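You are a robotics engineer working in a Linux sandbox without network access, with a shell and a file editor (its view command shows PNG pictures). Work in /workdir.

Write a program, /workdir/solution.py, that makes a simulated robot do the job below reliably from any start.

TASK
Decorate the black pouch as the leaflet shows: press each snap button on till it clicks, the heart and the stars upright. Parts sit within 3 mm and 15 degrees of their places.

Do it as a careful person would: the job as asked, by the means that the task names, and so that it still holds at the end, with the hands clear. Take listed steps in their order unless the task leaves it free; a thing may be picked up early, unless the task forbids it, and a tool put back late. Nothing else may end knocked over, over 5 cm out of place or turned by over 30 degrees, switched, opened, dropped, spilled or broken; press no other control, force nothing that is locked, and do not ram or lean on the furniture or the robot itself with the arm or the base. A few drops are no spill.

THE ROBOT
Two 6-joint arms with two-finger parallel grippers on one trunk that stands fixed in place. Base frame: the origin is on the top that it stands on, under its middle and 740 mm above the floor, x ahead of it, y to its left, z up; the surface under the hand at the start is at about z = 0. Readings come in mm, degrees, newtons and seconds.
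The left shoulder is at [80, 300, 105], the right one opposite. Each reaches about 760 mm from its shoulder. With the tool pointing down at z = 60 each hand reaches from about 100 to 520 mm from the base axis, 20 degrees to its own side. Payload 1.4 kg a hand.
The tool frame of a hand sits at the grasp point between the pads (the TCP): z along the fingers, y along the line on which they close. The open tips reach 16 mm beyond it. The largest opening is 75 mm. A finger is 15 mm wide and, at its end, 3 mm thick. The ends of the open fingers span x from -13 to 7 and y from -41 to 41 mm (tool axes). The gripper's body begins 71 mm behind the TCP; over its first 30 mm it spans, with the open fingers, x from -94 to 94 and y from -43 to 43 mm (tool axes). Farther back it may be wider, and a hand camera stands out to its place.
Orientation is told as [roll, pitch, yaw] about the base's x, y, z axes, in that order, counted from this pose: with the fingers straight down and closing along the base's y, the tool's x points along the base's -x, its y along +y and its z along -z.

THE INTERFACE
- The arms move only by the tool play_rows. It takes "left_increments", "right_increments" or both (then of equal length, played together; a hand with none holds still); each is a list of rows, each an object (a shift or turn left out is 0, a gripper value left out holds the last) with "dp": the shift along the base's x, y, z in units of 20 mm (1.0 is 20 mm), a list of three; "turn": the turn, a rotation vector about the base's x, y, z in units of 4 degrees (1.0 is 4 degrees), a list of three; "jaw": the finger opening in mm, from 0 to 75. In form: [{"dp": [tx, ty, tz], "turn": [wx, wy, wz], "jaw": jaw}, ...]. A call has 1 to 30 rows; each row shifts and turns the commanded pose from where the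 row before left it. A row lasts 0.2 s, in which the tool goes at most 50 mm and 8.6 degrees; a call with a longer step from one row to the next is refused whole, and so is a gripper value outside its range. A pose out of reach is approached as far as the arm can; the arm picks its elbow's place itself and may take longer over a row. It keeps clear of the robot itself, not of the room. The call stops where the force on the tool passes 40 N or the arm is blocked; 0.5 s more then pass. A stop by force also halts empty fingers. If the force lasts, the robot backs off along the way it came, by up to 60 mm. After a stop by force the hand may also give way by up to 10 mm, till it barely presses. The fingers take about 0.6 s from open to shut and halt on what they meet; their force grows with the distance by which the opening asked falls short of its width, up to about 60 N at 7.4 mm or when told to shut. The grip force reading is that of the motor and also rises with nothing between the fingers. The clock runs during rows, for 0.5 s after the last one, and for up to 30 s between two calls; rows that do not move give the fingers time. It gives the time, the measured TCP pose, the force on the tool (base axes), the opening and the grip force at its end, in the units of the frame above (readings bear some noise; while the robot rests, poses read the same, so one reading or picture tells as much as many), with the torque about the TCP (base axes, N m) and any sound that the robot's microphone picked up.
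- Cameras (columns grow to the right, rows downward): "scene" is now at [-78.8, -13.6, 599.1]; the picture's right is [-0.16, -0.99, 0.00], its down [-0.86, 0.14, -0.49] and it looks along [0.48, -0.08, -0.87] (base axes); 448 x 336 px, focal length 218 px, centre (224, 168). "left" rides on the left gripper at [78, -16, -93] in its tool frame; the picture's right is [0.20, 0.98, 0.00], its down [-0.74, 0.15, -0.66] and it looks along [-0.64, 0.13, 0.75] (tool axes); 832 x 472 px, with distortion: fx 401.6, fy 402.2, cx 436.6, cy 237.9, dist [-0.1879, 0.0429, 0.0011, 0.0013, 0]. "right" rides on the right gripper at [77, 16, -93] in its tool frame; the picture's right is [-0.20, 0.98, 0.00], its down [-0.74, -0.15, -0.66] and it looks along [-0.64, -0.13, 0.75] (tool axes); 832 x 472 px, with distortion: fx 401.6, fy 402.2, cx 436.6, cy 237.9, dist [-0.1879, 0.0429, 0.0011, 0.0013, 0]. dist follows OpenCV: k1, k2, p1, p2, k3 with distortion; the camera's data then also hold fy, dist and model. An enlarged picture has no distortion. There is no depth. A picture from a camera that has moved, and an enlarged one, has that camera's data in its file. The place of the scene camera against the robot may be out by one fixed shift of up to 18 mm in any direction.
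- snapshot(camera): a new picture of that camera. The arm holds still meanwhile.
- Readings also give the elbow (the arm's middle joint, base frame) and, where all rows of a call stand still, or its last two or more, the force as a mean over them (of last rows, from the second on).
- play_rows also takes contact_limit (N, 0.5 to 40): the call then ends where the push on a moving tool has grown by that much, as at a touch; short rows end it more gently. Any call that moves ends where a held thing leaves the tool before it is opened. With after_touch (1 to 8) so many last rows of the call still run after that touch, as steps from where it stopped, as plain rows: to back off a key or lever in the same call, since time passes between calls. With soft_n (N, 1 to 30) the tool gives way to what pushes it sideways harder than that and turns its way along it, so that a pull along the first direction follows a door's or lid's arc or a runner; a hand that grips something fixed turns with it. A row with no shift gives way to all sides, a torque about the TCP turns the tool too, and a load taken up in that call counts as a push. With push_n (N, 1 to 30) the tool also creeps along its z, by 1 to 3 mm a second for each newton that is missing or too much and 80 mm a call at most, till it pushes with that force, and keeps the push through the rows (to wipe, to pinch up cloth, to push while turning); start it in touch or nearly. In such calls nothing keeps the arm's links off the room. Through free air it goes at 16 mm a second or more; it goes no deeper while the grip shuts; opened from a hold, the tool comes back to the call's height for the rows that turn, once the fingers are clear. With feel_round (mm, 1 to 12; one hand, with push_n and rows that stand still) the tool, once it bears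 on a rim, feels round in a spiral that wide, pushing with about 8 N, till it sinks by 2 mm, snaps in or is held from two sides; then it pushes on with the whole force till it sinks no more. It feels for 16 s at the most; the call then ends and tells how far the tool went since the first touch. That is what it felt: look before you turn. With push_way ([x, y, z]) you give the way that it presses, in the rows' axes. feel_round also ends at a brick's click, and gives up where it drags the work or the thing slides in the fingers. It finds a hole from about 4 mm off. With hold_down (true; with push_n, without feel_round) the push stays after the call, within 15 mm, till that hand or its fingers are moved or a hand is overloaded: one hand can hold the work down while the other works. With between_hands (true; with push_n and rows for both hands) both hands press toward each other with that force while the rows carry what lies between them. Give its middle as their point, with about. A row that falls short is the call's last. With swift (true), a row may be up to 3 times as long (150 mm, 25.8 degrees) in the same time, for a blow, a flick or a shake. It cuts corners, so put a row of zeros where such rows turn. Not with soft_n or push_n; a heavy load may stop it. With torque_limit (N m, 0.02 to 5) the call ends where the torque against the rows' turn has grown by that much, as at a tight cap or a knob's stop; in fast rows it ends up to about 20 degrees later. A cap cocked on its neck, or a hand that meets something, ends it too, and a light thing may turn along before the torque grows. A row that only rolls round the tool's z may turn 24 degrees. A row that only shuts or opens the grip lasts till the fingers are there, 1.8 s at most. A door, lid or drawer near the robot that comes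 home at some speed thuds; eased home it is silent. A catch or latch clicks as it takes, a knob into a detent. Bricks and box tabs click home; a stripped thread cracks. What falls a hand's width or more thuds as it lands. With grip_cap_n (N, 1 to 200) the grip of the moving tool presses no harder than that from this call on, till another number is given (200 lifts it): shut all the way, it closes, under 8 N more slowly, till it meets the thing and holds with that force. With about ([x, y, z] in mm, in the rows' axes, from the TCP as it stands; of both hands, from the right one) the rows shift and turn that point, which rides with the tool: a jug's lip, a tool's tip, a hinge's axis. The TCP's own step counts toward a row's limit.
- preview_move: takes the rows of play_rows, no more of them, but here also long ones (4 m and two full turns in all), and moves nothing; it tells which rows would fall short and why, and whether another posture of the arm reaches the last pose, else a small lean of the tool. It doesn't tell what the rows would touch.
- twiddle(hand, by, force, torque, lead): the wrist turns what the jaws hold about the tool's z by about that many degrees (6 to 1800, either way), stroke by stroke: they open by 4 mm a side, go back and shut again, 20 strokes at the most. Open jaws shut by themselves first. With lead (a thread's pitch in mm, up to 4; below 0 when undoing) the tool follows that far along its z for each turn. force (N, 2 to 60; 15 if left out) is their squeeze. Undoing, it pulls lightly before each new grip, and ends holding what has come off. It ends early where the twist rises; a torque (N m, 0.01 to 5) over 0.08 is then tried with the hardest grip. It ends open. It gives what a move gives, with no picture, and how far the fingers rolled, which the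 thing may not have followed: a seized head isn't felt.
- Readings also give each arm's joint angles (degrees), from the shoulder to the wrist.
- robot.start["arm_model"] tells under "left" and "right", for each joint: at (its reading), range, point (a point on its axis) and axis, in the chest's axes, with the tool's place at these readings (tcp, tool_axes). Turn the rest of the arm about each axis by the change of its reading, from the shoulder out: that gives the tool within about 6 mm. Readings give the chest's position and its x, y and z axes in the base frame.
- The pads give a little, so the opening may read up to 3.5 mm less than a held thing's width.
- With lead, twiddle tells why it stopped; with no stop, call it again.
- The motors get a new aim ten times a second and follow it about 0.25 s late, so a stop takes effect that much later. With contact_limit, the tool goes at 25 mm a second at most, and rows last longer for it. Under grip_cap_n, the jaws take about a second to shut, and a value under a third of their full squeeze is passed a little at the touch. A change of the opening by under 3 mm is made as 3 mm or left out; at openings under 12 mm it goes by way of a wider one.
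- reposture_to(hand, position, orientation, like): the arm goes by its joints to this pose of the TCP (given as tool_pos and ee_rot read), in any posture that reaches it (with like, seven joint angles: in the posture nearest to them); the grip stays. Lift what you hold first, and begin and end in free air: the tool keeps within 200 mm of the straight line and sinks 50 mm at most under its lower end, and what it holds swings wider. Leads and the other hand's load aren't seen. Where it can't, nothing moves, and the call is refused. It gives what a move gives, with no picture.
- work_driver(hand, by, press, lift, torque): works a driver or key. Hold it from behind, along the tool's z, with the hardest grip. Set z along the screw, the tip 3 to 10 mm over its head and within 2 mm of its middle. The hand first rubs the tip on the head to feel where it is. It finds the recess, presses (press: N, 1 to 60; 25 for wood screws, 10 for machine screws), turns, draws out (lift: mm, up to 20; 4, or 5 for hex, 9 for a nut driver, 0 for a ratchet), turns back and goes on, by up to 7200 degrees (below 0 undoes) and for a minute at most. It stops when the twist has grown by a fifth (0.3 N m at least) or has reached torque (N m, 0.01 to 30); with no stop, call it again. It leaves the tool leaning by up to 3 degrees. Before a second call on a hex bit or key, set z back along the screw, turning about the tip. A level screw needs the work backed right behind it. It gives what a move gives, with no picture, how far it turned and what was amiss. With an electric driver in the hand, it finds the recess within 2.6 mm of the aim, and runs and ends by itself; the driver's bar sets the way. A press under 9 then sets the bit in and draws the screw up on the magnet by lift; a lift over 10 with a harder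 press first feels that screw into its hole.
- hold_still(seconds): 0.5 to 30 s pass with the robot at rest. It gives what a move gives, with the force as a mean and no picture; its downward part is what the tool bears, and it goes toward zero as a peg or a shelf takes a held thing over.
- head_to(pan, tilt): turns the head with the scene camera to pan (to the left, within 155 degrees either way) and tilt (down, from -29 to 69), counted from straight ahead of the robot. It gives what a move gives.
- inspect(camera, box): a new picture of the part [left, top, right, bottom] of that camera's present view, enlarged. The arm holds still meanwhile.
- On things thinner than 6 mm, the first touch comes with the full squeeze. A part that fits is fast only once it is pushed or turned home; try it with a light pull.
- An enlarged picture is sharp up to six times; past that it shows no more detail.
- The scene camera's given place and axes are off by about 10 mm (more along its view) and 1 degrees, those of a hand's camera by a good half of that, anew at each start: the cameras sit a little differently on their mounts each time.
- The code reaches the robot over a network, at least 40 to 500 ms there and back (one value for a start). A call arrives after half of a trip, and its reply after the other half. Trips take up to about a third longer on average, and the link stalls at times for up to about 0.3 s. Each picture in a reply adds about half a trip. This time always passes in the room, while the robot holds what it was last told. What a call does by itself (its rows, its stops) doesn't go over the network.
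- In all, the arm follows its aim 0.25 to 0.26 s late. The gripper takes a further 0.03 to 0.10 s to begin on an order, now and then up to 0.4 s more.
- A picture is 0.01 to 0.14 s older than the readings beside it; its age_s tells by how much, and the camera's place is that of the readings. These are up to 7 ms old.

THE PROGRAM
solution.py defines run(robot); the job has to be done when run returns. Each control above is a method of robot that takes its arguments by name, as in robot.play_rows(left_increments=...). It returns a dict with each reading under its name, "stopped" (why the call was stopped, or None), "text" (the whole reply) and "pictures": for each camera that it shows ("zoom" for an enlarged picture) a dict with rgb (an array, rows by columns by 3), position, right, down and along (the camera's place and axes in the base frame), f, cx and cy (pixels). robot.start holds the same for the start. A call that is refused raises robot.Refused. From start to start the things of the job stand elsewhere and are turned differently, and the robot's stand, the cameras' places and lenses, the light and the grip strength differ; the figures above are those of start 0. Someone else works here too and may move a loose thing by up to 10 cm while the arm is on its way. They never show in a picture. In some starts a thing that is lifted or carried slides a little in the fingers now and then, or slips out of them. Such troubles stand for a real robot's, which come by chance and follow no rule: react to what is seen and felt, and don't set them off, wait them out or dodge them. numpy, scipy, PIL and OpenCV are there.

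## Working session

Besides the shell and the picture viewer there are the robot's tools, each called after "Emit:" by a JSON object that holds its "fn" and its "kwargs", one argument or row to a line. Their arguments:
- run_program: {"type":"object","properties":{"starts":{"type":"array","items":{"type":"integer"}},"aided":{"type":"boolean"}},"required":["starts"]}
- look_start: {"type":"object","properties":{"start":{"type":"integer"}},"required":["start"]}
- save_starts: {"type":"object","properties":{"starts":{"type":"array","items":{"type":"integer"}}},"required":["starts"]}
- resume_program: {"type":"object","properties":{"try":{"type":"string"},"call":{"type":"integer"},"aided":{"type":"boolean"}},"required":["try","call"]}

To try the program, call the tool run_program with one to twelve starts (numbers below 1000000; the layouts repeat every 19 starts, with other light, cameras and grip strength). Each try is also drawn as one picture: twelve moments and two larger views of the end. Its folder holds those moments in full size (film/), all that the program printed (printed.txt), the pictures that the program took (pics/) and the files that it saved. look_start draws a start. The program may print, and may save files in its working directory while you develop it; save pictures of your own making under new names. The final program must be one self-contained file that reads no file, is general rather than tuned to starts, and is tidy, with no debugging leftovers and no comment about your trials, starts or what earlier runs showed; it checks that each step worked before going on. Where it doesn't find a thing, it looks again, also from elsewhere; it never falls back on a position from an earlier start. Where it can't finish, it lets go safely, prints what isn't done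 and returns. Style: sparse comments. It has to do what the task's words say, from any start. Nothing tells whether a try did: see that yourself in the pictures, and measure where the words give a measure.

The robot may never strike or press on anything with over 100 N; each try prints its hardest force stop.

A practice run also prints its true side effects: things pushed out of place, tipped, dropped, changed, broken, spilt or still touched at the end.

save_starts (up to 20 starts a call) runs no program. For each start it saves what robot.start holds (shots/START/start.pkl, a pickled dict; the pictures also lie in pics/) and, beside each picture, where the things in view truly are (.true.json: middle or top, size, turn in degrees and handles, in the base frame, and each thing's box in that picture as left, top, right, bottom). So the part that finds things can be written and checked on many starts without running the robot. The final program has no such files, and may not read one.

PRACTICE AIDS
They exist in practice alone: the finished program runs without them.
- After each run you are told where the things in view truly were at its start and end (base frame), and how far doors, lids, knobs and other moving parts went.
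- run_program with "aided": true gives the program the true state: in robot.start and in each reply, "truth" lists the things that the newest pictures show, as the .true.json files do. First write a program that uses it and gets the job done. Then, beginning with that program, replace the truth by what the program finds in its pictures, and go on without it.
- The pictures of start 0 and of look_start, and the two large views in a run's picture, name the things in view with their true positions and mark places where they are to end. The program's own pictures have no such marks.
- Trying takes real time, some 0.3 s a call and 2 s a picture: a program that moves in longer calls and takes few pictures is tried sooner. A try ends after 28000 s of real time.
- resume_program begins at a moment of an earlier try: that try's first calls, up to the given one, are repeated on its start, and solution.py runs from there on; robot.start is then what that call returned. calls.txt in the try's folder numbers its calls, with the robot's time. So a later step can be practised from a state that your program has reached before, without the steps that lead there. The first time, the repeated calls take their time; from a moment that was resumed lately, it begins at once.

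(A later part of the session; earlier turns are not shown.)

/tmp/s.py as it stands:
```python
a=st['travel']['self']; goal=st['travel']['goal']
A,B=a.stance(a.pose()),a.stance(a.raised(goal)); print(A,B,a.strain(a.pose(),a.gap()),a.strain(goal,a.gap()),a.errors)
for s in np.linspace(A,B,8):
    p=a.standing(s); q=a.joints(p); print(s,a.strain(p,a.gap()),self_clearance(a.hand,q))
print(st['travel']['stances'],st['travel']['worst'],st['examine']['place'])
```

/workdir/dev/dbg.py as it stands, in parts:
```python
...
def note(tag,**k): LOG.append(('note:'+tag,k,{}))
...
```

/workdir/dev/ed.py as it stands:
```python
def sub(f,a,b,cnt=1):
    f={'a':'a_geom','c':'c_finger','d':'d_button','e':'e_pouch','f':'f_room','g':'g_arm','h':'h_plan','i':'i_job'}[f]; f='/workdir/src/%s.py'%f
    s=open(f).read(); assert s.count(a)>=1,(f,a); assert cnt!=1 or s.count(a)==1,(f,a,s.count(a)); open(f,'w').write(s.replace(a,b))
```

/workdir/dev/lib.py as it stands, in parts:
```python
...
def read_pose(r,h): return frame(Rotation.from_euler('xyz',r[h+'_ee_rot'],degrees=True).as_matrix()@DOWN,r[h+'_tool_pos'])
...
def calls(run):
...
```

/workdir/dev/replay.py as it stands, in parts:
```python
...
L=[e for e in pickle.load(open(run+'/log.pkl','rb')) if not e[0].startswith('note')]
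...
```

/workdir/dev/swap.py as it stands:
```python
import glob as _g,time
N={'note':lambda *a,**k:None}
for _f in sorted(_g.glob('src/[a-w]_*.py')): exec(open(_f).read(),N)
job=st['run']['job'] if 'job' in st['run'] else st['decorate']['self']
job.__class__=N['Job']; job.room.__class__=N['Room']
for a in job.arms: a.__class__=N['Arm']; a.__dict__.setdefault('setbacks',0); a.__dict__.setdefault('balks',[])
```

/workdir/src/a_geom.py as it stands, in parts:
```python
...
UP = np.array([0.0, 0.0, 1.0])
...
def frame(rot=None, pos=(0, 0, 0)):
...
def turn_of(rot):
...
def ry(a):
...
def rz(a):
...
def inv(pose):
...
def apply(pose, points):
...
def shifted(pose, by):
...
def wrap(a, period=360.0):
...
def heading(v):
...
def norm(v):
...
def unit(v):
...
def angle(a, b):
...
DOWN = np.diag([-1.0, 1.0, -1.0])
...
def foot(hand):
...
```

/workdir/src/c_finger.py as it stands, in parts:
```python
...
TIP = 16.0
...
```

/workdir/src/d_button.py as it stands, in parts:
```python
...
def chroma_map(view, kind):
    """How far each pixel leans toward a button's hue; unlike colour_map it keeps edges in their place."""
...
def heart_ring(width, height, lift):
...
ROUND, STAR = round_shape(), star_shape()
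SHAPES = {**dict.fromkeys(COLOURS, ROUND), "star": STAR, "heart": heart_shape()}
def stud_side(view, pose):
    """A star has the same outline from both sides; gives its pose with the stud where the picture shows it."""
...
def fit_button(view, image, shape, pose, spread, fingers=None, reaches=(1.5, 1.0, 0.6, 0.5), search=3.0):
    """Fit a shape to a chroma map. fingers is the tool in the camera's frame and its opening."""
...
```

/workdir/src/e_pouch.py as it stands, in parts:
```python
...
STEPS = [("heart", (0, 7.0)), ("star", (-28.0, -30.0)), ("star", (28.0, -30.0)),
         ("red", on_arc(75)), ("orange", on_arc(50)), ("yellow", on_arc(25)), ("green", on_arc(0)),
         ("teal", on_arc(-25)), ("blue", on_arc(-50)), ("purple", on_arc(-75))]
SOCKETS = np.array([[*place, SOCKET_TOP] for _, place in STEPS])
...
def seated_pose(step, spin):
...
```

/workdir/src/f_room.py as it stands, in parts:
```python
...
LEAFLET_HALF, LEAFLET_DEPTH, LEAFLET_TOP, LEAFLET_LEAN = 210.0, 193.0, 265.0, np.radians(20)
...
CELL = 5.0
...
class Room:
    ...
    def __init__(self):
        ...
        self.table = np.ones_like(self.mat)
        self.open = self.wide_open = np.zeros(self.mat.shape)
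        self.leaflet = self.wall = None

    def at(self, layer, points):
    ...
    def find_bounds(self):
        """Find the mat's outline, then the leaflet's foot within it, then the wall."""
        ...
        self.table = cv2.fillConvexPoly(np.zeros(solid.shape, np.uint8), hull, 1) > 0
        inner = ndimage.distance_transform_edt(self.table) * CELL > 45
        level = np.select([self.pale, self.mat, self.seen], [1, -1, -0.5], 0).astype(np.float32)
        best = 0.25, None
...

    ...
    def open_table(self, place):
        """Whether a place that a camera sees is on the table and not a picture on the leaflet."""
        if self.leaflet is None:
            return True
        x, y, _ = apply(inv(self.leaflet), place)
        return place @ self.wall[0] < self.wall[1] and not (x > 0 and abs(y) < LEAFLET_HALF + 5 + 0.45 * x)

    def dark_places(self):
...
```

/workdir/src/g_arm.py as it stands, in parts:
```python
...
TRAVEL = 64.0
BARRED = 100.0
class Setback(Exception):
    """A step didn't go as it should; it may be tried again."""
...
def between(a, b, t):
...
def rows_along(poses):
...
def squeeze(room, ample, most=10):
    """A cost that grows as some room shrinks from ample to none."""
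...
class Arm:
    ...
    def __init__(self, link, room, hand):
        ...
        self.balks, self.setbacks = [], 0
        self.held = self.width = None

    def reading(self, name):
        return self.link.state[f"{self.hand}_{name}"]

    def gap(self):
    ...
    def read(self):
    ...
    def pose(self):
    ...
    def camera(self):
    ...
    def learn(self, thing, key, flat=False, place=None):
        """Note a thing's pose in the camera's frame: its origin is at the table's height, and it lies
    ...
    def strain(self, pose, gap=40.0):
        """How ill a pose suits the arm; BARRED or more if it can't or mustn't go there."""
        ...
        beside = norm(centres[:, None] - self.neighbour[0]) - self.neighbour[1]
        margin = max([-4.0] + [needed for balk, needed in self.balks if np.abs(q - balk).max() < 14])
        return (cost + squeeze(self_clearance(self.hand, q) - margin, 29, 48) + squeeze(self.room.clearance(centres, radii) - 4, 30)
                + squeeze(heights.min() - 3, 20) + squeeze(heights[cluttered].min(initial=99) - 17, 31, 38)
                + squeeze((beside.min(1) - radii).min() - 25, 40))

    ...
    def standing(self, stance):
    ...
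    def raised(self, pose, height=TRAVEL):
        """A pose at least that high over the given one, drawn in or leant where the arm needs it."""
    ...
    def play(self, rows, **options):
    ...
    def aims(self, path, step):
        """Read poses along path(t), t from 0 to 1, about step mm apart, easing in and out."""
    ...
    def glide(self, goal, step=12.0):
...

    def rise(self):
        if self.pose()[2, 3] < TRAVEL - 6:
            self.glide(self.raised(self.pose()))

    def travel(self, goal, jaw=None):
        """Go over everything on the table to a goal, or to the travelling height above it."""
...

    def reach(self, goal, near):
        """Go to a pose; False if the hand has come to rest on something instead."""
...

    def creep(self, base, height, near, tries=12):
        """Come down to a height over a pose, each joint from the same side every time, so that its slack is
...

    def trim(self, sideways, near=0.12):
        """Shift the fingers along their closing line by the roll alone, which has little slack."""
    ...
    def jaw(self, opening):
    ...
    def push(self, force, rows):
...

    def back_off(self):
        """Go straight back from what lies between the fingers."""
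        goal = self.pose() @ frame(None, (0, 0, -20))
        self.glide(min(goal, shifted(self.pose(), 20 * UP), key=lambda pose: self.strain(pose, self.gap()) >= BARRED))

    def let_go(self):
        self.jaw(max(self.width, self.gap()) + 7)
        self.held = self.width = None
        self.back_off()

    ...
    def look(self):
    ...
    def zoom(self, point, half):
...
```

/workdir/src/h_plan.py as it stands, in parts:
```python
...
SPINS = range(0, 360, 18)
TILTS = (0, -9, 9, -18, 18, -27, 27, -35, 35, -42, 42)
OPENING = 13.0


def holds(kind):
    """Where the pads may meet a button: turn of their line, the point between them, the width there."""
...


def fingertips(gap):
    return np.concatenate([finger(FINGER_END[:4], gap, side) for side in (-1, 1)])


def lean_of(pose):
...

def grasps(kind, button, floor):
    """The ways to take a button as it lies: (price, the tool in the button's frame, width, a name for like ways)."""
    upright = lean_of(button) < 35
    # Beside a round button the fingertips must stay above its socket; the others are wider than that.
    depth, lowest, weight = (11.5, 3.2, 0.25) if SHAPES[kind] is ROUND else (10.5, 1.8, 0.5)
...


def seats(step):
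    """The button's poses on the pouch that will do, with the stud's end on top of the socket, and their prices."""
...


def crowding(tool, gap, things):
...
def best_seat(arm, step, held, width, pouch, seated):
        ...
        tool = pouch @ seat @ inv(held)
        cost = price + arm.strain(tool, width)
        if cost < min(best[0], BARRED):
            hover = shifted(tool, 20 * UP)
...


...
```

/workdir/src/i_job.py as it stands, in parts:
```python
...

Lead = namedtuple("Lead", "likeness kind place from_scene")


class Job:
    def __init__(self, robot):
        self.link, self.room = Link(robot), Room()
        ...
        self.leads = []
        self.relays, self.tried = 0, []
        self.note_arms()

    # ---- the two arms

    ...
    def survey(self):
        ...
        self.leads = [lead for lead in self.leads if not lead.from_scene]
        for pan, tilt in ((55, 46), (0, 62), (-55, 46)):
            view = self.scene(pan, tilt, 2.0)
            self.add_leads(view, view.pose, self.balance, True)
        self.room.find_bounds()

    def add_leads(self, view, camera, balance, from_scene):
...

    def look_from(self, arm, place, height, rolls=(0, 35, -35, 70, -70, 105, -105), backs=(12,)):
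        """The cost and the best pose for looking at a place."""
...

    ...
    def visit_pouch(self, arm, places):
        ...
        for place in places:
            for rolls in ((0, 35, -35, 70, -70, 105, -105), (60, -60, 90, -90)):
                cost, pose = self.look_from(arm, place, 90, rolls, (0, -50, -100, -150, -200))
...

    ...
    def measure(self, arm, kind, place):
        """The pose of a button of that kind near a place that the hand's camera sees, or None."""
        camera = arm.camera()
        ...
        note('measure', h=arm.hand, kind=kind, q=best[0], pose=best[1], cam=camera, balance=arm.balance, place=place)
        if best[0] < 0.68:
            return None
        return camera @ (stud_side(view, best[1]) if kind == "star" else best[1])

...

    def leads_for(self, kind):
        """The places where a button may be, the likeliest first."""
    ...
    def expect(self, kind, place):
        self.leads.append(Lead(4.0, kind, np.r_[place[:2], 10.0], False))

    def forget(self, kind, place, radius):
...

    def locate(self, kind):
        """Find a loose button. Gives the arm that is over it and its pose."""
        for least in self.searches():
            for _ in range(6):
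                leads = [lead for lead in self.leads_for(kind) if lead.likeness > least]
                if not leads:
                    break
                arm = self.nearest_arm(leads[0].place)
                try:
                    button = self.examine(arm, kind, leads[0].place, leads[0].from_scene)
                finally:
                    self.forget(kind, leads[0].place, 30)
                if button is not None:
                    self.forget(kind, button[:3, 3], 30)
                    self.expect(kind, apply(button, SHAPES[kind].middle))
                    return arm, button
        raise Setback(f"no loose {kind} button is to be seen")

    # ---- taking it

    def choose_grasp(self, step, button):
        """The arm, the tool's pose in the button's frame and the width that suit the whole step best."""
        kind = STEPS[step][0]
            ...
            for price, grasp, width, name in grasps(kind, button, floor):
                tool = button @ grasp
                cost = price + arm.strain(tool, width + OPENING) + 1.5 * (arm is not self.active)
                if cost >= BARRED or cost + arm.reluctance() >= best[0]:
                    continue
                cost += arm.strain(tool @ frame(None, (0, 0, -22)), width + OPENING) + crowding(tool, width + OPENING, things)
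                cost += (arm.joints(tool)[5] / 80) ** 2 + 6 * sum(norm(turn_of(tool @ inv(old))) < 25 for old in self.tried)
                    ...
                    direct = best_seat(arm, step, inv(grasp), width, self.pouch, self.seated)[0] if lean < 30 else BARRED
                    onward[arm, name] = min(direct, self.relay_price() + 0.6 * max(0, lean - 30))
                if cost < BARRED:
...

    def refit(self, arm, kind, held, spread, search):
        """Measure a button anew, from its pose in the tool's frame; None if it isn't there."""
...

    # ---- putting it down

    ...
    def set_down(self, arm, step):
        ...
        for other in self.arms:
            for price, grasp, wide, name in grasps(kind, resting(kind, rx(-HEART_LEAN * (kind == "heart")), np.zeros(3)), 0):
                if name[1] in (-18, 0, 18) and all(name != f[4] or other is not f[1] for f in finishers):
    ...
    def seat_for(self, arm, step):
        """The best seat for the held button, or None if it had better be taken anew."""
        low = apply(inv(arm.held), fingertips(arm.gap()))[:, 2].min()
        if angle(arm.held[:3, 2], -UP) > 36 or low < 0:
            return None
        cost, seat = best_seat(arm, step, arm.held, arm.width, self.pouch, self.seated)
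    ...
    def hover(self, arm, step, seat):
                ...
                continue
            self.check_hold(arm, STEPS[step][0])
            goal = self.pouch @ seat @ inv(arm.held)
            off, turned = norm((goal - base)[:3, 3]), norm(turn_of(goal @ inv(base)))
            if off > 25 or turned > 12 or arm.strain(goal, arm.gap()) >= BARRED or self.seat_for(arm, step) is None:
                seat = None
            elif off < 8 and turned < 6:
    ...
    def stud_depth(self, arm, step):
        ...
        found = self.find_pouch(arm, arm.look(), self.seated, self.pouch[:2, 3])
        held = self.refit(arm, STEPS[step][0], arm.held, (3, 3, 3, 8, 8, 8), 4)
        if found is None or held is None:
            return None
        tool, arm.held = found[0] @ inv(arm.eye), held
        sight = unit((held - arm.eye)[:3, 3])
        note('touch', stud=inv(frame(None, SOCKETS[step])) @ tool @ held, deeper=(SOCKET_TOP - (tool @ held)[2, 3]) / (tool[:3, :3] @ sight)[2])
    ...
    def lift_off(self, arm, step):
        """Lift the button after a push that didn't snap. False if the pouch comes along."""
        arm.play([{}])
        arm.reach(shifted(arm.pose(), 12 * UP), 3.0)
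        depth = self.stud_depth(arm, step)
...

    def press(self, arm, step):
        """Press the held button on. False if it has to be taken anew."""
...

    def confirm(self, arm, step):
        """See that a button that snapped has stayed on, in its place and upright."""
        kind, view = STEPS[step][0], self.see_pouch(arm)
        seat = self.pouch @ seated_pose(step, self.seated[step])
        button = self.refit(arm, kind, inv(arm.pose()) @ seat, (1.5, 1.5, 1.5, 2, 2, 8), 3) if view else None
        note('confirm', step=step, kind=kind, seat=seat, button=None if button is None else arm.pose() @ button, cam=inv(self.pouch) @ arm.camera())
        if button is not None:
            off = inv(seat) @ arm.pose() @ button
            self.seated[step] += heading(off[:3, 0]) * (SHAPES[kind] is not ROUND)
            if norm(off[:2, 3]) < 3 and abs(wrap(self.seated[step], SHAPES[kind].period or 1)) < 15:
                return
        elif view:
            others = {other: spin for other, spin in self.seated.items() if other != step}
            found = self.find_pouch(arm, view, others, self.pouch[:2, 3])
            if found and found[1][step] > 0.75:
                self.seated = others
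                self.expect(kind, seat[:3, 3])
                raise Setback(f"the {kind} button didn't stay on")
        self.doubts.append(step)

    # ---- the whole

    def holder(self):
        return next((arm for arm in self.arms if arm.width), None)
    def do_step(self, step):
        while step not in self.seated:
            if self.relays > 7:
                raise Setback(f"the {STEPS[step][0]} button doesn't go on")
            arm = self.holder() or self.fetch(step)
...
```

```bash
cd /workdir && cat > dev/t43.py <<'E'
exec(open('dev/lib.py').read())
import os
f=lambda x,d=1:np.array2string(np.round(np.asarray(x,float),d),separator=' ',max_line_width=300,formatter={'float_kind':lambda v:'%g'%(v+0)})
D={}; A=[]
for run in sorted(glob.glob(sys.argv[1])):
    if not os.path.exists(run+'/log.pkl'): continue
    fits=[]; first=False
    for n,name,k,r,pic in calls(run):
        if name=='play_rows':
            h='left' if 'left_increments' in k else 'right'; rows=k[h+'_increments']; P=read_pose(r,h)
            if rows[0].get('jaw')==0 and len(rows)==2: sink=(inv(Pp)@P)[:3,3]; Fz=Fp
            Pp=P; Fp=r[h+'_wrist_force'][2]
        if name=='note:grasp': g=k; fits=[]; first=True
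        if name=='note:shut': fits=[(k['held'],k['gap'],0)]; miss=k['miss']
        if name=='note:fit' and fits:
            fits.append((inv(k['fingers'][0])@k['pose'],k['fingers'][1],k['q']))
            if len(fits)==2 and lean_of(g['button'])<35: D.setdefault(g['kind'] if g['kind'] in('star','heart') else 'round',[]).append(np.r_[apply(fits[1][0],(0,0,7.5))-apply(fits[0][0],(0,0,7.5)),sink,miss,Fz])
        if name=='note:push' and first:
            first=False; H,gap,q=fits[-1]; A.append((g['kind'] in('star','heart'),apply(inv(H),fingertips(gap))[:,2].min(),'snap' in k['text'],angle(H[:3,2],-UP)))
for k,v in D.items():
    v=np.array(v); print(k,len(v),'d|sink|miss|Fz mean',f(v.mean(0)),'sd',f(v.std(0)),'corr dz~sink,Fz,missz',f([np.corrcoef(v[:,2],v[:,j])[0,1] for j in(5,9,8)],2))
A=np.array(A,float)
for s in(0,1):
    print(s,[(lo,int(m.sum()),int((1-A[m,2]).sum())) for lo,hi in((-9,0),(0,1),(1,2),(2,3),(3,4),(4,6),(6,20)) for m in[(A[:,0]==s)&(A[:,1]>=lo)&(A[:,1]<hi)]])
print([(lo,int(m.sum()),int((1-A[m,2]).sum())) for lo,hi in((0,6),(6,13),(13,22),(22,30),(30,50)) for m in[(A[:,3]>=lo)&(A[:,3]<hi)]])
E
python dev/t43.py 'runs/028*'; python dev/t43.py 'runs/02[12]*'
```

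```text
heart 19 d|sink|miss|Fz mean [0.2 -0.1 -1.1 0 0.4 0.2 0 0 0.1 1.4] sd [0.9 0.6 0.9 0.6 1.2 0.2 0.8 0.9 0.6 1.9] corr dz~sink,Fz,missz [-0.2 -0.81 -0.06]
star 28 d|sink|miss|Fz mean [-0.1 0.2 0.1 -0.1 0 0 0 0 -0.2 0.4] sd [0.6 0.5 0.7 0.4 0.5 0.3 0.6 0.9 0.6 1] corr dz~sink,Fz,missz [-0.05 -0.17 -0.06]
round 85 d|sink|miss|Fz mean [-0.6 0 0.5 0 0 0.1 -0.2 0 0.1 0] sd [0.6 0.7 1.2 0.4 0.4 0.5 0.7 0.7 0.6 0.7] corr dz~sink,Fz,missz [-0.28 -0.23 -0.08]
0 [(-9, 0, 0), (0, 7, 1), (1, 13, 1), (2, 17, 1), (3, 18, 0), (4, 20, 1), (6, 3, 1)]
1 [(-9, 0, 0), (0, 11, 1), (1, 14, 0), (2, 6, 0), (3, 2, 0), (4, 1, 1), (6, 0, 0)]
[(0, 70, 2), (6, 20, 1), (13, 13, 1), (22, 5, 0), (30, 4, 3)]
heart 26 d|sink|miss|Fz mean [0 0 -0.4 -0.1 -0.1 0 -0.2 0 -0.3 0] sd [0.9 0.8 0.8 0.4 0.2 0.3 0.9 0.6 0.6 0.6] corr dz~sink,Fz,missz [-0.14 -0.19 0.01]
star 41 d|sink|miss|Fz mean [-0.2 -0.1 0 0 0 0 0.2 0 -0.2 -0.1] sd [0.7 0.6 0.6 0.4 0.6 0.4 0.6 0.8 0.5 0.6] corr dz~sink,Fz,missz [-0.79 -0.19 -0.34]
round 108 d|sink|miss|Fz mean [-0.5 0.1 0.5 0 -0.1 0 0 0 0.1 0] sd [0.6 0.6 0.9 0.4 0.4 0.4 0.7 0.7 0.5 0.8] corr dz~sink,Fz,missz [-0.28 -0.29 -0.07]
0 [(-9, 0, 0), (0, 3, 0), (1, 15, 2), (2, 25, 2), (3, 24, 1), (4, 34, 2), (6, 4, 0)]
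1 [(-9, 0, 0), (0, 4, 0), (1, 14, 0), (2, 19, 1), (3, 10, 3), (4, 10, 2), (6, 4, 1)]
[(0, 111, 13), (6, 39, 0), (13, 13, 0), (22, 2, 0), (30, 1, 1)]
```

```bash
cd /workdir && cat > dev/tmp.py <<'E'
exec(open('dev/lib.py').read())
P=heart_ring(13.6,13.6,2.1)[:,:2]
h=cv2.convexHull(P.astype(np.float32))[:,0]
for a,b in zip(h,np.roll(h,-1,0)):
    if norm(b-a)>5:
        t=unit(b-a); n=np.array([t[1],-t[0]]); n*=np.sign(n@a); d=P@n
        print(a,b,'normal',heading(n),'dist',d.max(),'width',np.ptp(d),'opp',P[d.argmin()],'along of opp',P[d.argmin()]@t,'ends',a@t,b@t)
E
python dev/tmp.py; grep -n "diag\|23.3" dev/*.py | head
```

```text
[-10.88  -0.52] [ -0.   -12.35] normal -137.39618 dist 8.360002502214492 width 23.78063355793798 opp [11.62 10.15] along of opp 0.39104618315111206 ends -6.9874687 9.090216
[ -0.   -12.35] [10.88 -0.52] normal -42.603825 dist 8.36000250221446 width 23.780633557937946 opp [-11.62  10.15] along of opp -0.39104618315110107 ends -9.090216 6.9874687
[ 6.75 12.23] [-6.75 12.23] normal 90.0 dist 12.234186435377355 width 24.58415389487585 opp [ -0.   -12.35] along of opp 2.131629404376083e-14 ends -6.7464824 6.7464824
dev/base.py:4:DOWN=np.diag([-1.,1,-1])
dev/t37.py:5:for f,g in zip(sorted(glob.glob('runs/024_start16/pics/*zoom*.png')),(33.3,29.2,26.3,23.3)):
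```

```bash
cd /workdir && cp -r src src_bak7 && cat > dev/tmp.py <<'E'
exec(open('dev/ed.py').read())
# ---- room
sub('f','''        self.open = self.wide_open = np.zeros(self.mat.shape)
''','''        self.open = self.wide_open = self.outside = np.zeros(self.mat.shape)
''')
sub('f','''        inner = ndimage.distance_transform_edt(self.table) * CELL > 45
''','''        self.outside = ndimage.distance_transform_edt(~self.table) * CELL
        inner = ndimage.distance_transform_edt(self.table) * CELL > 45
''')
sub('f','''        """Whether a place that a camera sees is on the table and not a picture on the leaflet."""
        if self.leaflet is None:
            return True
        x, y, _ = apply(inv(self.leaflet), place)
        return place @ self.wall[0] < self.wall[1] and not (x > 0 and abs(y) < LEAFLET_HALF + 5 + 0.45 * x)
''','''        """Whether a place that a camera sees is on the mat, and not a picture on the leaflet."""
        if self.leaflet is None:
            return True
        x, y, _ = apply(inv(self.leaflet), place)
        pictured = x > 0 and abs(y) < LEAFLET_HALF + 5 + 0.45 * x
        return place @ self.wall[0] < self.wall[1] and self.at(self.outside, place) < 30 and not pictured
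''')
# ---- arm
sub('g','''        self.held = self.width = None

    def reading''','''        self.held = self.width = None
        self.surety = 0.0

    def reading''')
sub('g','''        margin = max([-4.0]''','''        astray = (self.room.at(self.room.outside, centres) + radii)[norm((centres - foot(self.hand))[:, :2]) > 370]
        margin = max([-4.0]''')
sub('g','''                + squeeze((beside.min(1) - radii).min() - 25, 40))''','''                + squeeze((beside.min(1) - radii).min() - 25, 40) + squeeze(90 - astray.max(initial=0), 40))''')
sub('g','''    def rise(self):
        if self.pose()[2, 3] < TRAVEL - 6:
            self.glide(self.raised(self.pose()))
''','''    def climb(self, goal):
        """Go up to a pose, anew while the hand stays well below it, as it does after a push."""
        for _ in range(4):
            self.glide(goal)
            if self.pose()[2, 3] > goal[2, 3] - 7:
                return

    def rise(self):
        if self.pose()[2, 3] < TRAVEL - 6:
            self.climb(self.raised(self.pose()))
''')
a=open('src/g_arm.py').read(); old=a[a.index('    def reach(self'):a.index('    def creep(self')]
sub('g',old,'''    def reach(self, goal, near, tries=3):
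        """Come at a pose along the fingers, with the same run-up each time, so that the joints' slack is the same.
        near is for each of the tool's axes. False if the hand has met something instead."""
        behind, short = goal @ frame(None, (0, 0, -9)), 0.0
        for k in range(tries):
            start = self.pose()
            aim = goal if k == 0 else between(start, goal, 0.8)
            behind = aim @ frame(None, (0, 0, -9))
            poses = self.aims(lambda t: between(start, behind, t), 12.0) + self.aims(lambda t: between(behind, aim, t), 4.0)
            self.play(rows_along([self.read()] + poses) + [{}])
            miss = (inv(self.pose()) @ goal)[:3, 3]
            short += miss[2]
            if miss[2] > 1 and (self.reading("wrist_force")[2] > 6 or short > 9):
                self.glide(self.pose() @ frame(None, (0, 0, -short)))
                return False
            if (np.abs(miss) < near).all():
                break
        return True

'''.replace("behind, short = goal @ frame(None, (0, 0, -9)), 0.0","short = 0.0"))
sub('g','''    def back_off(self):
        """Go straight back from what lies between the fingers."""
        goal = self.pose() @ frame(None, (0, 0, -20))
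        self.glide(min(''','''    def ease(self):
        """Take the load off after a push, which leaves a soft arm's command far below the hand."""
        for _ in range(5):
            force, height = self.reading("wrist_force")[2], self.pose()[2, 3]
            if force < 3:
                return
            self.play([{"dp": [0, 0, min(force, 6) / 15]}, {}])
            if self.pose()[2, 3] > height + 1.5:
                return

    def back_off(self):
        """Go straight back from what lies between the fingers."""
        goal = self.pose() @ frame(None, (0, 0, -20))
        self.climb(min(''')
sub('g','''    def let_go(self):
        self.jaw''','''    def let_go(self):
        self.ease()
        self.jaw''')
# ---- plan
a=open('src/h_plan.py').read(); old=a[a.index('def holds('):a.index('def fingertips(')]
sub('h',old,'''def holds(kind, upright):
    """Where the pads may meet a button: turn of their line, the point between them, the width there."""
    if kind == "heart":
        slanting = [(way - side * 47.4, np.array([side * 2.6, 2.4, 7.5]), 23.8) for side in (-1, 1) for way in (0, 180)]
        return [(spin, np.array([0, 5.5, 7.5]), 27.2) for spin in (90, 270)] + ([] if upright else slanting)
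    if kind == "star":
        return [(spin + way, rz(spin) @ [0, 4.4, 7.5], 27.0) for spin in range(0, 360, 72) for way in (90, 270)]
    return [(spin, np.array([0, 0, 7.5]), 20.0) for spin in SPINS]


''')
sub('h','''def grasps(kind, button, floor):''','''def on_edge(pose):
    return 60 < lean_of(pose) < 120


def plainness(kind, eye):
    """How well a button shows from a place in its frame; 0.5 is enough to measure it."""
    facing = unit(eye - SHAPES[kind].middle)[2]
    return {"heart": facing, "star": abs(facing)}.get(kind, facing + 0.5)


def lowest_tip(held, gap):
    """The fingertips' height over the stud's end of a button held at that pose in the tool's frame."""
    return apply(inv(held), fingertips(gap))[:, 2].min()


def drawn_back(kind, button, grasp, width):
    """How far a grasp has to be drawn back to keep the fingertips off the table, and later off the pouch."""
    lowest = {"heart": 2.6, "star": 1.8}.get(kind, 3.2)
    floor = apply(button, SHAPES[kind].hull)[:, 2].min()
    tips = apply(grasp, fingertips(width + OPENING))
    back = (floor + lowest - 0.3 - apply(button, tips)[:, 2].min()) / -(button @ grasp)[2, 2]
    return max(0.0, back, (lowest + 0.2 - tips[:, 2].min()) / -grasp[2, 2] if lean_of(button) < 35 else 0.0)


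def grasps(kind, button):''')
a=open('src/h_plan.py').read(); old=a[a.index('    # Beside a round button'):a.index('def seats(')]
sub('h',old,'''    depth, weight = (11.5, 0.25) if SHAPES[kind] is ROUND else (10.5, 0.5)
    for spin, middle, width in holds(kind, upright):
        for tilt in TILTS if upright else range(-180, 180, 8):
            rot = rz(spin) @ ry(tilt) @ DOWN
            axes = button[:3, :3] @ rot
            slant, skew = angle(axes[:, 2], -UP), abs(angle(axes[:, 1], UP) - 90)
            if slant > 43 or skew > 24:
                continue
            grasp = frame(rot, middle - rot @ [np.clip(1 - tilt * upright / 9, -2.5, 2.5), 0, depth])
            back = drawn_back(kind, button, grasp, width)
            price = weight * back ** 2 + (skew / 7) ** 2 + (min(abs(tilt), 30) / 14) ** 2 + (slant / 25) ** 2
            if not upright:
                price += 30 * np.clip(0.5 - plainness(kind, apply(grasp, EYE)), 0, 0.7)
            yield price, grasp @ frame(None, (0, 0, -back)), width, (spin % (SHAPES[kind].period or 1), tilt, round(back))


''')
sub('h','''OPENING = 13.0
''','''OPENING = 13.0
EYE = (78, 0, -93)
''')
sub('h','''        cost = price + arm.strain(tool, width)
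''','''        # Far out the arm is so soft that a push shoves the stud sideways.
        cost = price + arm.strain(tool, width) + max(0, norm((tool[:3, 3] - foot(arm.hand))[:2]) - 420) / 6
''')
E
python dev/tmp.py
```

```text
(no output)
```

```bash
cd /workdir && cat > dev/tmp.py <<'E'
exec(open('dev/ed.py').read())
def part(a,b):
    s=open('src/i_job.py').read(); return s[s.index(a):s.index(b)]
sub('i','''Lead = namedtuple("Lead", "likeness kind place from_scene")
''','''Lead = namedtuple("Lead", "likeness kind place from_scene")
EXPECTED = 4.0
ROLLS = (0, 35, -35, 70, -70, 105, -105)
GOOD_FIT = 0.68
''')
sub('i','''        self.relays, self.tried = 0, []
        self.note_arms()
''','''        self.start_step()
        self.note_arms()

    def start_step(self):
        self.relays = self.topples = self.vain_searches = 0
        self.tried, self.snaps = [], self.link.snaps
        for arm in self.arms:
            arm.setbacks = 0
''')
sub('i','''            self.relays, self.tried = 0, []
            for arm in self.arms:
                arm.setbacks = 0
            self.insist''','''            self.start_step()
            self.insist''')
sub('i','rolls=(0, 35, -35, 70, -70, 105, -105), backs','rolls=ROLLS, backs')
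sub('i','for rolls in ((0, 35, -35, 70, -70, 105, -105), (60','for rolls in (ROLLS, (60')
sub('i','''        """The pose of a button of that kind near a place that the hand's camera sees, or None."""''','''        """How well a button of that kind fits what the hand's camera shows at a place, and its pose in the camera's frame."""''')
sub('i',part("        if best[0] < 0.68:\n            return None","    def leads_for"),'''        return best[0], stud_side(view, best[1]) if kind == "star" and best[0] > GOOD_FIT else best[1]

    def peer(self, arm, lead, rolls):
        """Look for a lead's button from one side. Gives how well it shows and its pose."""
        _, kind, place, from_scene = lead
        for _ in range(2):
            cost, pose = self.look_from(arm, place, TRAVEL, rolls, (12, -30, -80))
            if cost >= BARRED:
                break
            arm.travel(pose, jaw=75)
            before = len(self.leads)
            self.add_leads(arm.look(), arm.camera(), arm.balance, False)
            near = [new for new in self.leads[before:] if new.kind == kind and norm((new.place - place)[:2]) < 70]
            if not near:
                break
            spot = max(near, key=lambda new: new.likeness - norm((new.place - place)[:2]) / 100).place
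            quality, local = self.measure(arm, kind, spot)
            if quality > GOOD_FIT:
                button = arm.camera() @ local
                if self.is_seated(kind, button[:3, 3], 9):
                    break
                if lean_of(button) < 25 and abs(button[2, 3]) < 7:
                    arm.learn(local, object(), False, place if from_scene and norm((spot - place)[:2]) < 40 else None)
                if plainness(kind, inv(local)[:3, 3]) < 0.3:
                    quality = GOOD_FIT + quality / 20
                return quality, arm.camera() @ local
            if norm((spot - place)[:2]) < 22:
                return quality, None
            place, from_scene = spot, False
        return 0.0, None

    def examine(self, arm, lead):
        """Go and look for a lead's button, from more sides if it ought to be there or shows ill. Gives its pose, or None."""
        self.use(arm)
        best = 0.0, None
        for rolls in (ROLLS, (70, 105, 35), (-70, -105, -35)):
            best = max(best, self.peer(arm, lead, rolls), key=lambda sight: sight[0])
            if best[0] > 0.76 or (best[0] < 0.52 and lead.likeness < EXPECTED):
                break
        return best[1]

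''')
sub('i','''        self.leads.append(Lead(4.0, kind, np.r_[place[:2], 10.0], False))
''','''        self.leads.append(Lead(EXPECTED, kind, np.r_[place[:2], 10.0], False))
        return self.leads[-1]
''')
sub('i',part('    def locate(','    # ---- taking it'),'''    def locate(self, kind):
        """Find a loose button. Gives the arm that is over it and its pose."""
        expected = [lead for lead in self.leads_for(kind) if lead.likeness == EXPECTED][:1]
        for least in self.searches():
            for _ in range(6):
                leads = [lead for lead in self.leads_for(kind) if lead.likeness > least]
                if not leads:
                    break
                arm = self.nearest_arm(leads[0].place)
                try:
                    button = self.examine(arm, leads[0])
                finally:
                    self.forget(kind, leads[0].place, 30)
                if button is not None:
                    self.forget(kind, button[:3, 3], 30)
                    self.expect(kind, apply(button, SHAPES[kind].middle))
                    return arm, button
        self.leads += expected
        self.vain_searches += 1
        raise Setback(f"no loose {kind} button is to be seen")

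''')
sub('i',part('    def choose_grasp(','                tool = button @ grasp\n'),'''    def neighbours(self, place):
        """The things round a loose button, as place and radius."""
        things = [(lead.place, 13) for lead in self.leads if lead.likeness > 0.5 and 24 < norm((lead.place - place)[:2]) < 70]
        return things + [(apply(self.pouch, SOCKETS[step]), 13) for step in self.seated]

    def topple(self, arm, kind, button):
        """Push over a button that stands on its edge, so that it falls on its stud. False if there is no room for that."""
        middle, way = apply(button, SHAPES[kind].middle), -unit(button[:3, 2] * [1, 1, 0])
        tip = np.r_[middle[:2], apply(button, SHAPES[kind].hull)[:, 2].min() + 15 - 3 * self.topples]
        things, choices = self.neighbours(middle), []
        for spin in SPINS:
            for tilt in (0, -15, 15):
                rot = rz(heading(way) + spin) @ ry(tilt) @ DOWN
                start, end, landing = (frame(rot, tip + along * way - TIP * rot[:, 2]) for along in (-24, 4, 22))
                cost = (arm.strain(start, 0) + arm.strain(end, 0) + arm.strain(start @ frame(None, (0, 0, -28)), 0) + abs(tilt) / 5
                        + 6 * abs(way @ rot[:, 0]) + crowding(start, 0, things) + crowding(landing, 0, things))
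                choices.append((cost, start, end))
        cost, start, end = min(choices, key=lambda choice: choice[0])
        note('topple', kind=kind, h=arm.hand, cost=cost, button=button)
        if cost > 50:
            return False
        self.topples += 1
        arm.travel(start @ frame(None, (0, 0, -28)), jaw=0)
        arm.reach(start, (2, 2, 1.5))
        arm.glide(end, 4.0)
        arm.rise()
        return True

    def choose_grasp(self, step, button, arms):
        """The arm, the tool's pose in the button's frame and the width that suit the whole step best."""
        kind = STEPS[step][0]
        things = self.neighbours(apply(button, SHAPES[kind].middle))
        floor = apply(button, SHAPES[kind].hull)[:, 2].min()
        best, onward = (3 * BARRED,), {}
        for arm in arms:
            for price, grasp, width, name in grasps(kind, button):
''')
sub('i','cost += arm.strain(tool @ frame(None, (0, 0, -22)), width','cost += arm.strain(tool @ frame(None, (0, 0, -26)), width')
sub('i','self.relay_price() + 0.6 * max(0, lean - 30))','self.relay_price() + 0.3 * max(0, lean - 30))')
sub('i',part('    def refit(','    # ---- putting it down'),'''    def refit(self, arm, kind, held, spread, search, either_side=False):
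        """Measure a button anew, from its pose in the tool's frame. Gives that, or None, and the share that fits."""
        tool = inv(arm.eye)
        view = arm.zoom(apply(tool @ held, SHAPES[kind].middle), 19 + search)
        image, fits = chroma_map(view, kind), []
        for wider in (1, 2):
            pose, share = fit_button(view, image, SHAPES[kind], tool @ held, np.array(spread) * wider, (tool, arm.gap()),
                                     (2.5,) * wider + (2, 1.5, 1, 0.6, 0.5), search * wider)
            pose, share = fit_button(view, image, SHAPES[kind], pose, spread, (tool, arm.gap()), (1, 0.6, 0.5), 0.4)
            fits.append((share, pose))
            if share > 0.82:
                break
        share, pose = max(fits, key=lambda fit: fit[0])
        note('fit', h=arm.hand, kind=kind, pose=pose, prior=tool @ held, q=share, fingers=(tool, arm.gap()), cam=arm.camera(), spread=spread, search=search)
        if share < 0.62:
            return None, share
        return arm.eye @ (stud_side(view, pose) if kind == "star" and either_side else pose), share

    def check_hold(self, arm, kind):
        """Measure how the held button sits in the fingers now."""
        held, share = self.refit(arm, kind, arm.held, (3, 3, 3, 8, 8, 8), 4)
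        if share < 0.8 and angle(arm.held[:3, 2], -UP) > 40 and arm.gap() > arm.width - 4.5:
            return
        if held is None:
            arm.held = None
            raise Setback(f"the {kind} button has slipped")
        old, new = (apply(pose, SHAPES[kind].middle) for pose in (arm.held, held))
        sight = unit(old - arm.eye[:3, 3])
        across = new - old - sight * (sight @ (new - old))
        if share < min(arm.surety, 0.92) and norm(across) < 1.5:
            # Glare and dark reflections make a button seem smaller or larger, and so farther or nearer.
            arm.held = shifted(arm.held, across)
        else:
            arm.held, arm.surety = held, share

    def take(self, arm, kind, button, grasp, width):
        self.tried.append(button @ grasp)
        arm.travel(button @ grasp @ frame(None, (0, 0, -26)), jaw=width + OPENING)
        raised = 0.0
        for k, search in enumerate((7, 3, 3, 3, 3)):
            aim = grasp @ frame(None, (0, 0, -max(raised, drawn_back(kind, button, grasp, width))))
            free = arm.reach(button @ aim @ frame(None, (0, 0, -18 * (k == 0))), (2, 2, 1) if k else 4)
            held, _ = self.refit(arm, kind, inv(arm.pose()) @ button, (4, 4, 4, 1.5, 1.5, 4), search, True)
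            if held is None or norm(turn_of(inv(button) @ arm.pose() @ held)) > 25:
                raise Setback(f"the {kind} button doesn't lie as it did")
            button = arm.pose() @ held
            miss = (held @ aim)[:3, 3]
            if not free and miss[2] > 5:
                raise Setback(f"the {arm.hand} hand has met something")
            if not free:
                raised = max(raised, miss[2] + 0.5)
            if (np.abs(miss) < np.array([2.2, 2.5, 1.4 if free else 3.0]) * (1 + max(0, k - 1) / 5)).all():
                break
        else:
            raise Setback(f"the fingers don't get round the {kind} button")
        arm.trim(miss[1])
        held, arm.width = inv(arm.pose()) @ button, width
        arm.jaw(0)
        note('shut', miss=miss, gap=arm.gap(), held=held)
        if not width - 4.5 < arm.gap() < width + 2.5:
            arm.let_go()
            raise Setback(f"the fingers didn't shut on the {kind} button")
        self.forget(kind, button[:3, 3], 50)
        self.forget(None, button[:3, 3], 18)
        arm.held, arm.surety = held, 0.0
        arm.climb(shifted(arm.pose(), 14 * UP))
        self.check_hold(arm, kind)

    def fetch(self, step):
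        """Find a step's button and pick it up. Gives the arm that holds it."""
        kind = STEPS[step][0]
        arm, button = self.locate(kind)
        while on_edge(button) and self.topples < 2 and self.topple(arm, kind, button):
            arm, button = self.locate(kind)
        taker, grasp, width = self.choose_grasp(step, button, self.arms)
        if taker is not arm:
            button = self.examine(taker, self.expect(kind, apply(button, SHAPES[kind].middle)))
            if button is None:
                raise Setback(f"the {kind} button isn't where it was")
            taker, grasp, width = self.choose_grasp(step, button, [taker])
        self.take(taker, kind, button, grasp, width)
        return taker

''')
sub('i','np.zeros(3)), 0):','np.zeros(3))):')
sub('i','''        low = apply(inv(arm.held), fingertips(arm.gap()))[:, 2].min()
        if angle(arm.held[:3, 2], -UP) > 36 or low < 0:
''','''        if angle(arm.held[:3, 2], -UP) > 33 or lowest_tip(arm.held, arm.gap()) < -1.5:
''')
sub('i','''        held = self.refit(arm, STEPS[step][0], arm.held, (3, 3, 3, 8, 8, 8), 4)
        if found is None or held is None:
            return None
        tool, arm.held = found[0] @ inv(arm.eye), held
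''','''        self.check_hold(arm, STEPS[step][0])
        if found is None:
            return None
        tool, held = found[0] @ inv(arm.eye), arm.held
''')
sub('i',part('        arm.play([{}])\n        arm.reach(shifted','    def press('),'''        arm.ease()
        low = arm.pose()[2, 3]
        arm.climb(shifted(arm.pose(), 18 * UP))
        depth = self.stud_depth(arm, step)
        return depth is None or depth > 2 or arm.pose()[2, 3] < low + 10

''')
sub('i','''                return True
        return False

    def confirm''','''                return True
            if angle(arm.held[:3, 2], -UP) > 22 or lowest_tip(arm.held, arm.gap()) < 0:
                break
        return False

    def confirm''')
sub('i',part('    def confirm(','    # ---- the whole'),'''    def confirm(self, arm, step):
        """See that a button has stayed on, in its place and upright."""
        kind, view = STEPS[step][0], self.see_pouch(arm)
        seat = self.pouch @ seated_pose(step, self.seated[step])
        button = self.refit(arm, kind, inv(arm.pose()) @ seat, (1.5, 1.5, 1.5, 2, 2, 8), 3)[0] if view else None
        note('confirm', step=step, kind=kind, seat=seat, button=None if button is None else arm.pose() @ button, cam=inv(self.pouch) @ arm.camera())
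        others = {other: spin for other, spin in self.seated.items() if other != step}
        loose = self.link.snaps == self.snaps
        if button is not None:
            off = inv(seat) @ arm.pose() @ button
            self.seated[step] += heading(off[:3, 0]) * (SHAPES[kind] is not ROUND)
            if norm(off[:2, 3]) < 3 and abs(wrap(self.seated[step], SHAPES[kind].period or 1)) < 15 and not loose:
                return
        elif view:
            found = self.find_pouch(arm, view, others, self.pouch[:2, 3])
            loose |= bool(found and found[1][step] > 0.75)
        if loose:
            self.seated, self.snaps = others, self.link.snaps
            self.expect(kind, seat[:3, 3])
            raise Setback(f"the {kind} button didn't stay on")
        self.doubts.append(step)

''')
sub('i','''            if self.relays > 7:
''','''            if self.vain_searches > 2:
                raise Setback(f"no loose {STEPS[step][0]} button is to be seen")
            if self.relays > 7:
''')
E
python dev/tmp.py; python dev/build.py; grep -n "def press" -A32 src/i_job.py
```

```text
undefined place in top
2106 lines
609:    def press(self, arm, step):
610-        """Press the held button on. False if it has to be taken anew."""
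611-        seat, deeper = None, 0.0
612-        for attempt, aside in enumerate(((0, 0), (0, 0), (0, 0), (0, 1.5), (0, -1.5))):
613-            seat = self.hover(arm, step, seat)
614-            if seat is None:
615-                return False
616-            stud = shifted(arm.held, deeper * unit((arm.held - arm.eye)[:3, 3]) + (*aside, 0))
617-            note('attempt', deeper=deeper)
618-            snaps, stuck = self.link.snaps, False
619-            try:
620-                if not self.push_in(arm, self.pouch @ seat @ inv(stud), (14, 24 if attempt < 2 else 30)):
621-                    # The stud rests on the socket's top, which tells how far from the camera it truly is.
622-                    deeper = np.clip(self.stud_depth(arm, step) or deeper, -6, 6)
623-                    stuck = not self.lift_off(arm, step)
624-                if stuck:
625-                    arm.push(24, 10)
626-                    arm.push(1, 10)
627-            finally:
628-                self.pouch_key += 1
629-                if stuck or self.link.snaps > snaps:
630-                    self.seated[step] = heading(seat[:3, 0])
631-            if step in self.seated:
632-                note('snapped', step=step, held=arm.held, eye=arm.eye, spin=self.seated[step])
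633-                return True
634-            if angle(arm.held[:3, 2], -UP) > 22 or lowest_tip(arm.held, arm.gap()) < 0:
635-                break
636-        return False
637-
638-    def confirm(self, arm, step):
639-        """See that a button has stayed on, in its place and upright."""
640-        kind, view = STEPS[step][0], self.see_pouch(arm)
641-        seat = self.pouch @ seated_pose(step, self.seated[step])
```

```bash
cd /workdir && cat > dev/tmp.py <<'E'
exec(open('dev/ed.py').read())
sub('i','''        arm.ease()
        low = arm.pose()[2, 3]
''','''        arm.play([{}])
        arm.ease()
        low = arm.pose()[2, 3]
''')
sub('i',' < 15 and not loose:',' < 15:')
sub('i','''        raised = 0.0
        for k, search in enumerate((7, 3, 3, 3, 3)):
            aim = grasp @ frame(None, (0, 0, -max(raised, drawn_back(kind, button, grasp, width))))
''','''        least = 0.0
        for k, search in enumerate((7, 3, 3, 3, 3)):
            back = max(least, drawn_back(kind, button, grasp, width))
            aim = grasp @ frame(None, (0, 0, -back))
''')
sub('i','raised = max(raised, miss[2] + 0.5)','least = back + max(miss[2], 0) + 0.5')
E
python dev/tmp.py; cat > dev/s_t.py <<'E'
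exec(open('dev/swap.py').read())
job.start_step()
for a in job.arms: a.surety=0
job.room.find_bounds()
b=st['choose_grasp']['button']; print(lean_of(b))
N['note']=lambda t,**k:print(t,{a:(np.round(v,1) if np.ndim(v)==0 and not isinstance(v,str) else v) for a,v in k.items() if a in('cost','h')})
t=time.time(); a,g,w=job.choose_grasp(0,b,job.arms); print(time.time()-t,w,angle(g[:3,2],-UP),angle((b@g)[:3,2],-UP),N['plainness']('heart',apply(g,N['EYE'])))
class X(BaseException): pass
def tr(*a,**k): raise X()
N['Arm'].travel=tr
try: job.topple(job.arms[1],'heart',b)
except X: print('ok')
E
python dev/replay.py runs/028_start25 dev/s_t.py "no hand can" 2>&1 | cut -c1-300 | tail
```

```text
236 ['init', 'choose_grasp', 'fetch', 'do_step', '<lambda>', 'insist', 'decorate', 'run', '<module>']
81.17466236764635
grasp {'cost': np.float64(36.8), 'h': 'right'}
0.036777496337890625 23.8 59.999999999999986 21.53796402101264 0.9161085895211611
topple {'h': 'right', 'cost': np.float64(0.0)}
ok
setbacks [(0, 'e held thing left the tool; the commanded pose is now the measured one'), (0, 'no loose heart button is to be seen')]
```

```bash
cd /workdir && cat > dev/s_t.py <<'E'
exec(open('dev/swap.py').read())
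before=[round(a.strain(a.standing(a.home))) for a in job.arms]
job.room.find_bounds()
P=np.array([t['centre'] for e in L[:60] for t in (e[2].get('truth') or []) if 'button' in t['name']])
inner=ndimage.distance_transform_edt(job.room.table)*5
print('inner',job.room.at(inner,P).min().round(),'homes',[a.home[0] for a in job.arms],[round(a.strain(a.standing(a.home))) for a in job.arms])
E
sed -i 's/^for a in job.arms: a.__class__/job.room.__dict__.setdefault("outside",np.zeros(job.room.mat.shape))\nfor a in job.arms: a.__class__/' dev/swap.py
for r in runs/028_start{6,8,15,21,26,31,34,35,36} runs/022_start{1,2,3,4,5,10,11,13,14,17,18}; do [ -d $r ] && echo -n "$r " && python dev/replay.py $r dev/s_t.py 16 2>&1 | grep -a inner; done
```

```text
runs/028_start6 inner 220.0 homes [np.int64(130), np.int64(-130)] [0, 0]
runs/028_start8 inner 150.0 homes [np.int64(130), np.int64(-130)] [0, 0]
runs/028_start15 inner 205.0 homes [np.int64(130), np.int64(-130)] [0, 0]
runs/028_start21 inner 45.0 homes [np.int64(130), np.int64(-130)] [0, 0]
runs/028_start26 inner 225.0 homes [np.int64(130), np.int64(-130)] [0, 0]
runs/028_start31 inner 175.0 homes [np.int64(130), np.int64(-130)] [0, 0]
runs/028_start34 inner 165.0 homes [np.int64(130), np.int64(-130)] [0, 0]
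runs/028_start35 inner 165.0 homes [np.int64(130), np.int64(-130)] [0, 0]
runs/028_start36 inner 188.0 homes [np.int64(20), np.int64(-130)] [5, 0]
runs/022_start13 inner 0.0 homes [np.int64(130), np.int64(-130)] [0, 0]
runs/022_start14 inner 165.0 homes [np.int64(130), np.int64(-130)] [0, 0]
runs/022_start18 inner 140.0 homes [np.int64(130), np.int64(-130)] [0, 0]
```

```bash
cd /workdir && for k in 028_start21 022_start13 028_start8; do K=$k python dev/replay.py runs/$k dev/s_map.py 16 2>&1 | tail -2 | cut -c1-200; done; python -c "
import cv2,numpy as np
cv2.imwrite('pics/a.png',np.hstack([cv2.imread('pics/map%s.png'%k) for k in '028_start21 022_start13 028_start8'.split()]))"
```

```text
[-150. -410.    0.] [675. 800.   0.]
setbacks []
[ -85. -825.    0.] [720. 365.   0.]
setbacks []
[ -85. -570.    0.] [730. 665.   0.]
setbacks []
```

View /workdir/pics/a.png

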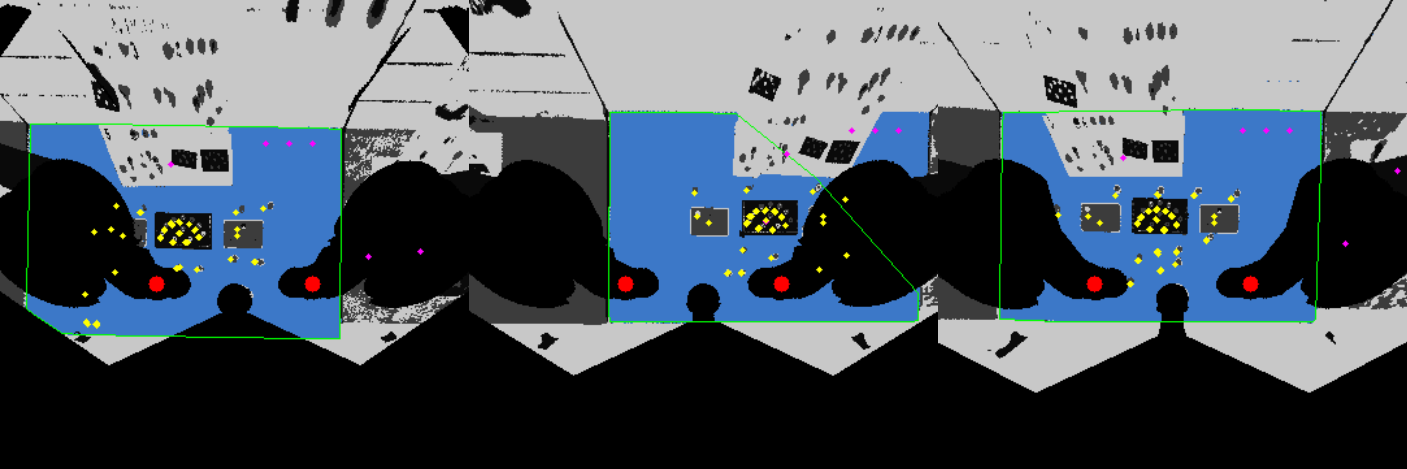

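```bash
cd /workdir && cat > dev/tmp.py <<'E'
exec(open('dev/ed.py').read())
sub('i','''        for pan, tilt in ((55, 46), (0, 62), (-55, 46)):
            view = self.scene(pan, tilt, 2.0)
            self.add_leads(view, view.pose, self.balance, True)
        self.room.find_bounds()
''','''        views = [self.scene(pan, tilt, 2.0) for pan, tilt in ((55, 46), (0, 62), (-55, 46))]
        self.room.find_bounds()
        for view in views:
            self.add_leads(view, view.pose, self.balance, True)
''')
E
python dev/tmp.py; sed -i 's/L\[:60\]/L[:22]/' dev/s_t.py; for r in runs/028_start{9,16,21,25,36} runs/02[12]_start*; do [ -f $r/log.pkl ] && echo -n "${r:5} " && python dev/replay.py $r dev/s_t.py 21 2>&1 | grep -a inner | cut -d' ' -f2; done | tr '\n' ';'
```

```text
028_start9 160.0;028_start16 160.0;028_start21 245.0;028_start25 205.0;028_start36 188.0;021_start1 230.0;021_start10 235.0;021_start17 171.0;021_start2 225.0;021_start3 185.0;021_start4 180.0;021_start6 220.0;021_start7 230.0;022_start12 180.0;022_start13 0.0;022_start14 165.0;022_start15 205.0;022_start16 160.0;022_start18 140.0;022_start19 220.0;022_start24 170.0;022_start30 140.0;022_start6 220.0;022_start7 230.0;022_start8 150.0;
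```

```bash
cd /workdir && sed -n 1,26p runs/022_start13/calls.txt | cut -c1-90 | tail -14;  K=a python dev/replay.py runs/022_start13 dev/s_map.py 23 2>&1 | tail -2 | cut -c1-200; cp pics/mapa.png pics/a.png
```

```text
13 24.7 s head_to
14 24.8 s inspect
15 31.7 s play_rows
16 33.5 s play_rows
17 33.6 s inspect
18 37.2 s play_rows
19 37.2 s snapshot
20 39.5 s play_rows
21 39.5 s snapshot
22 42.4 s play_rows
23 42.5 s snapshot
24 46.5 s play_rows
25 46.6 s snapshot
26 46.8 s inspect
[ -85. -825.    0.] [720. 365.   0.]
setbacks []
```

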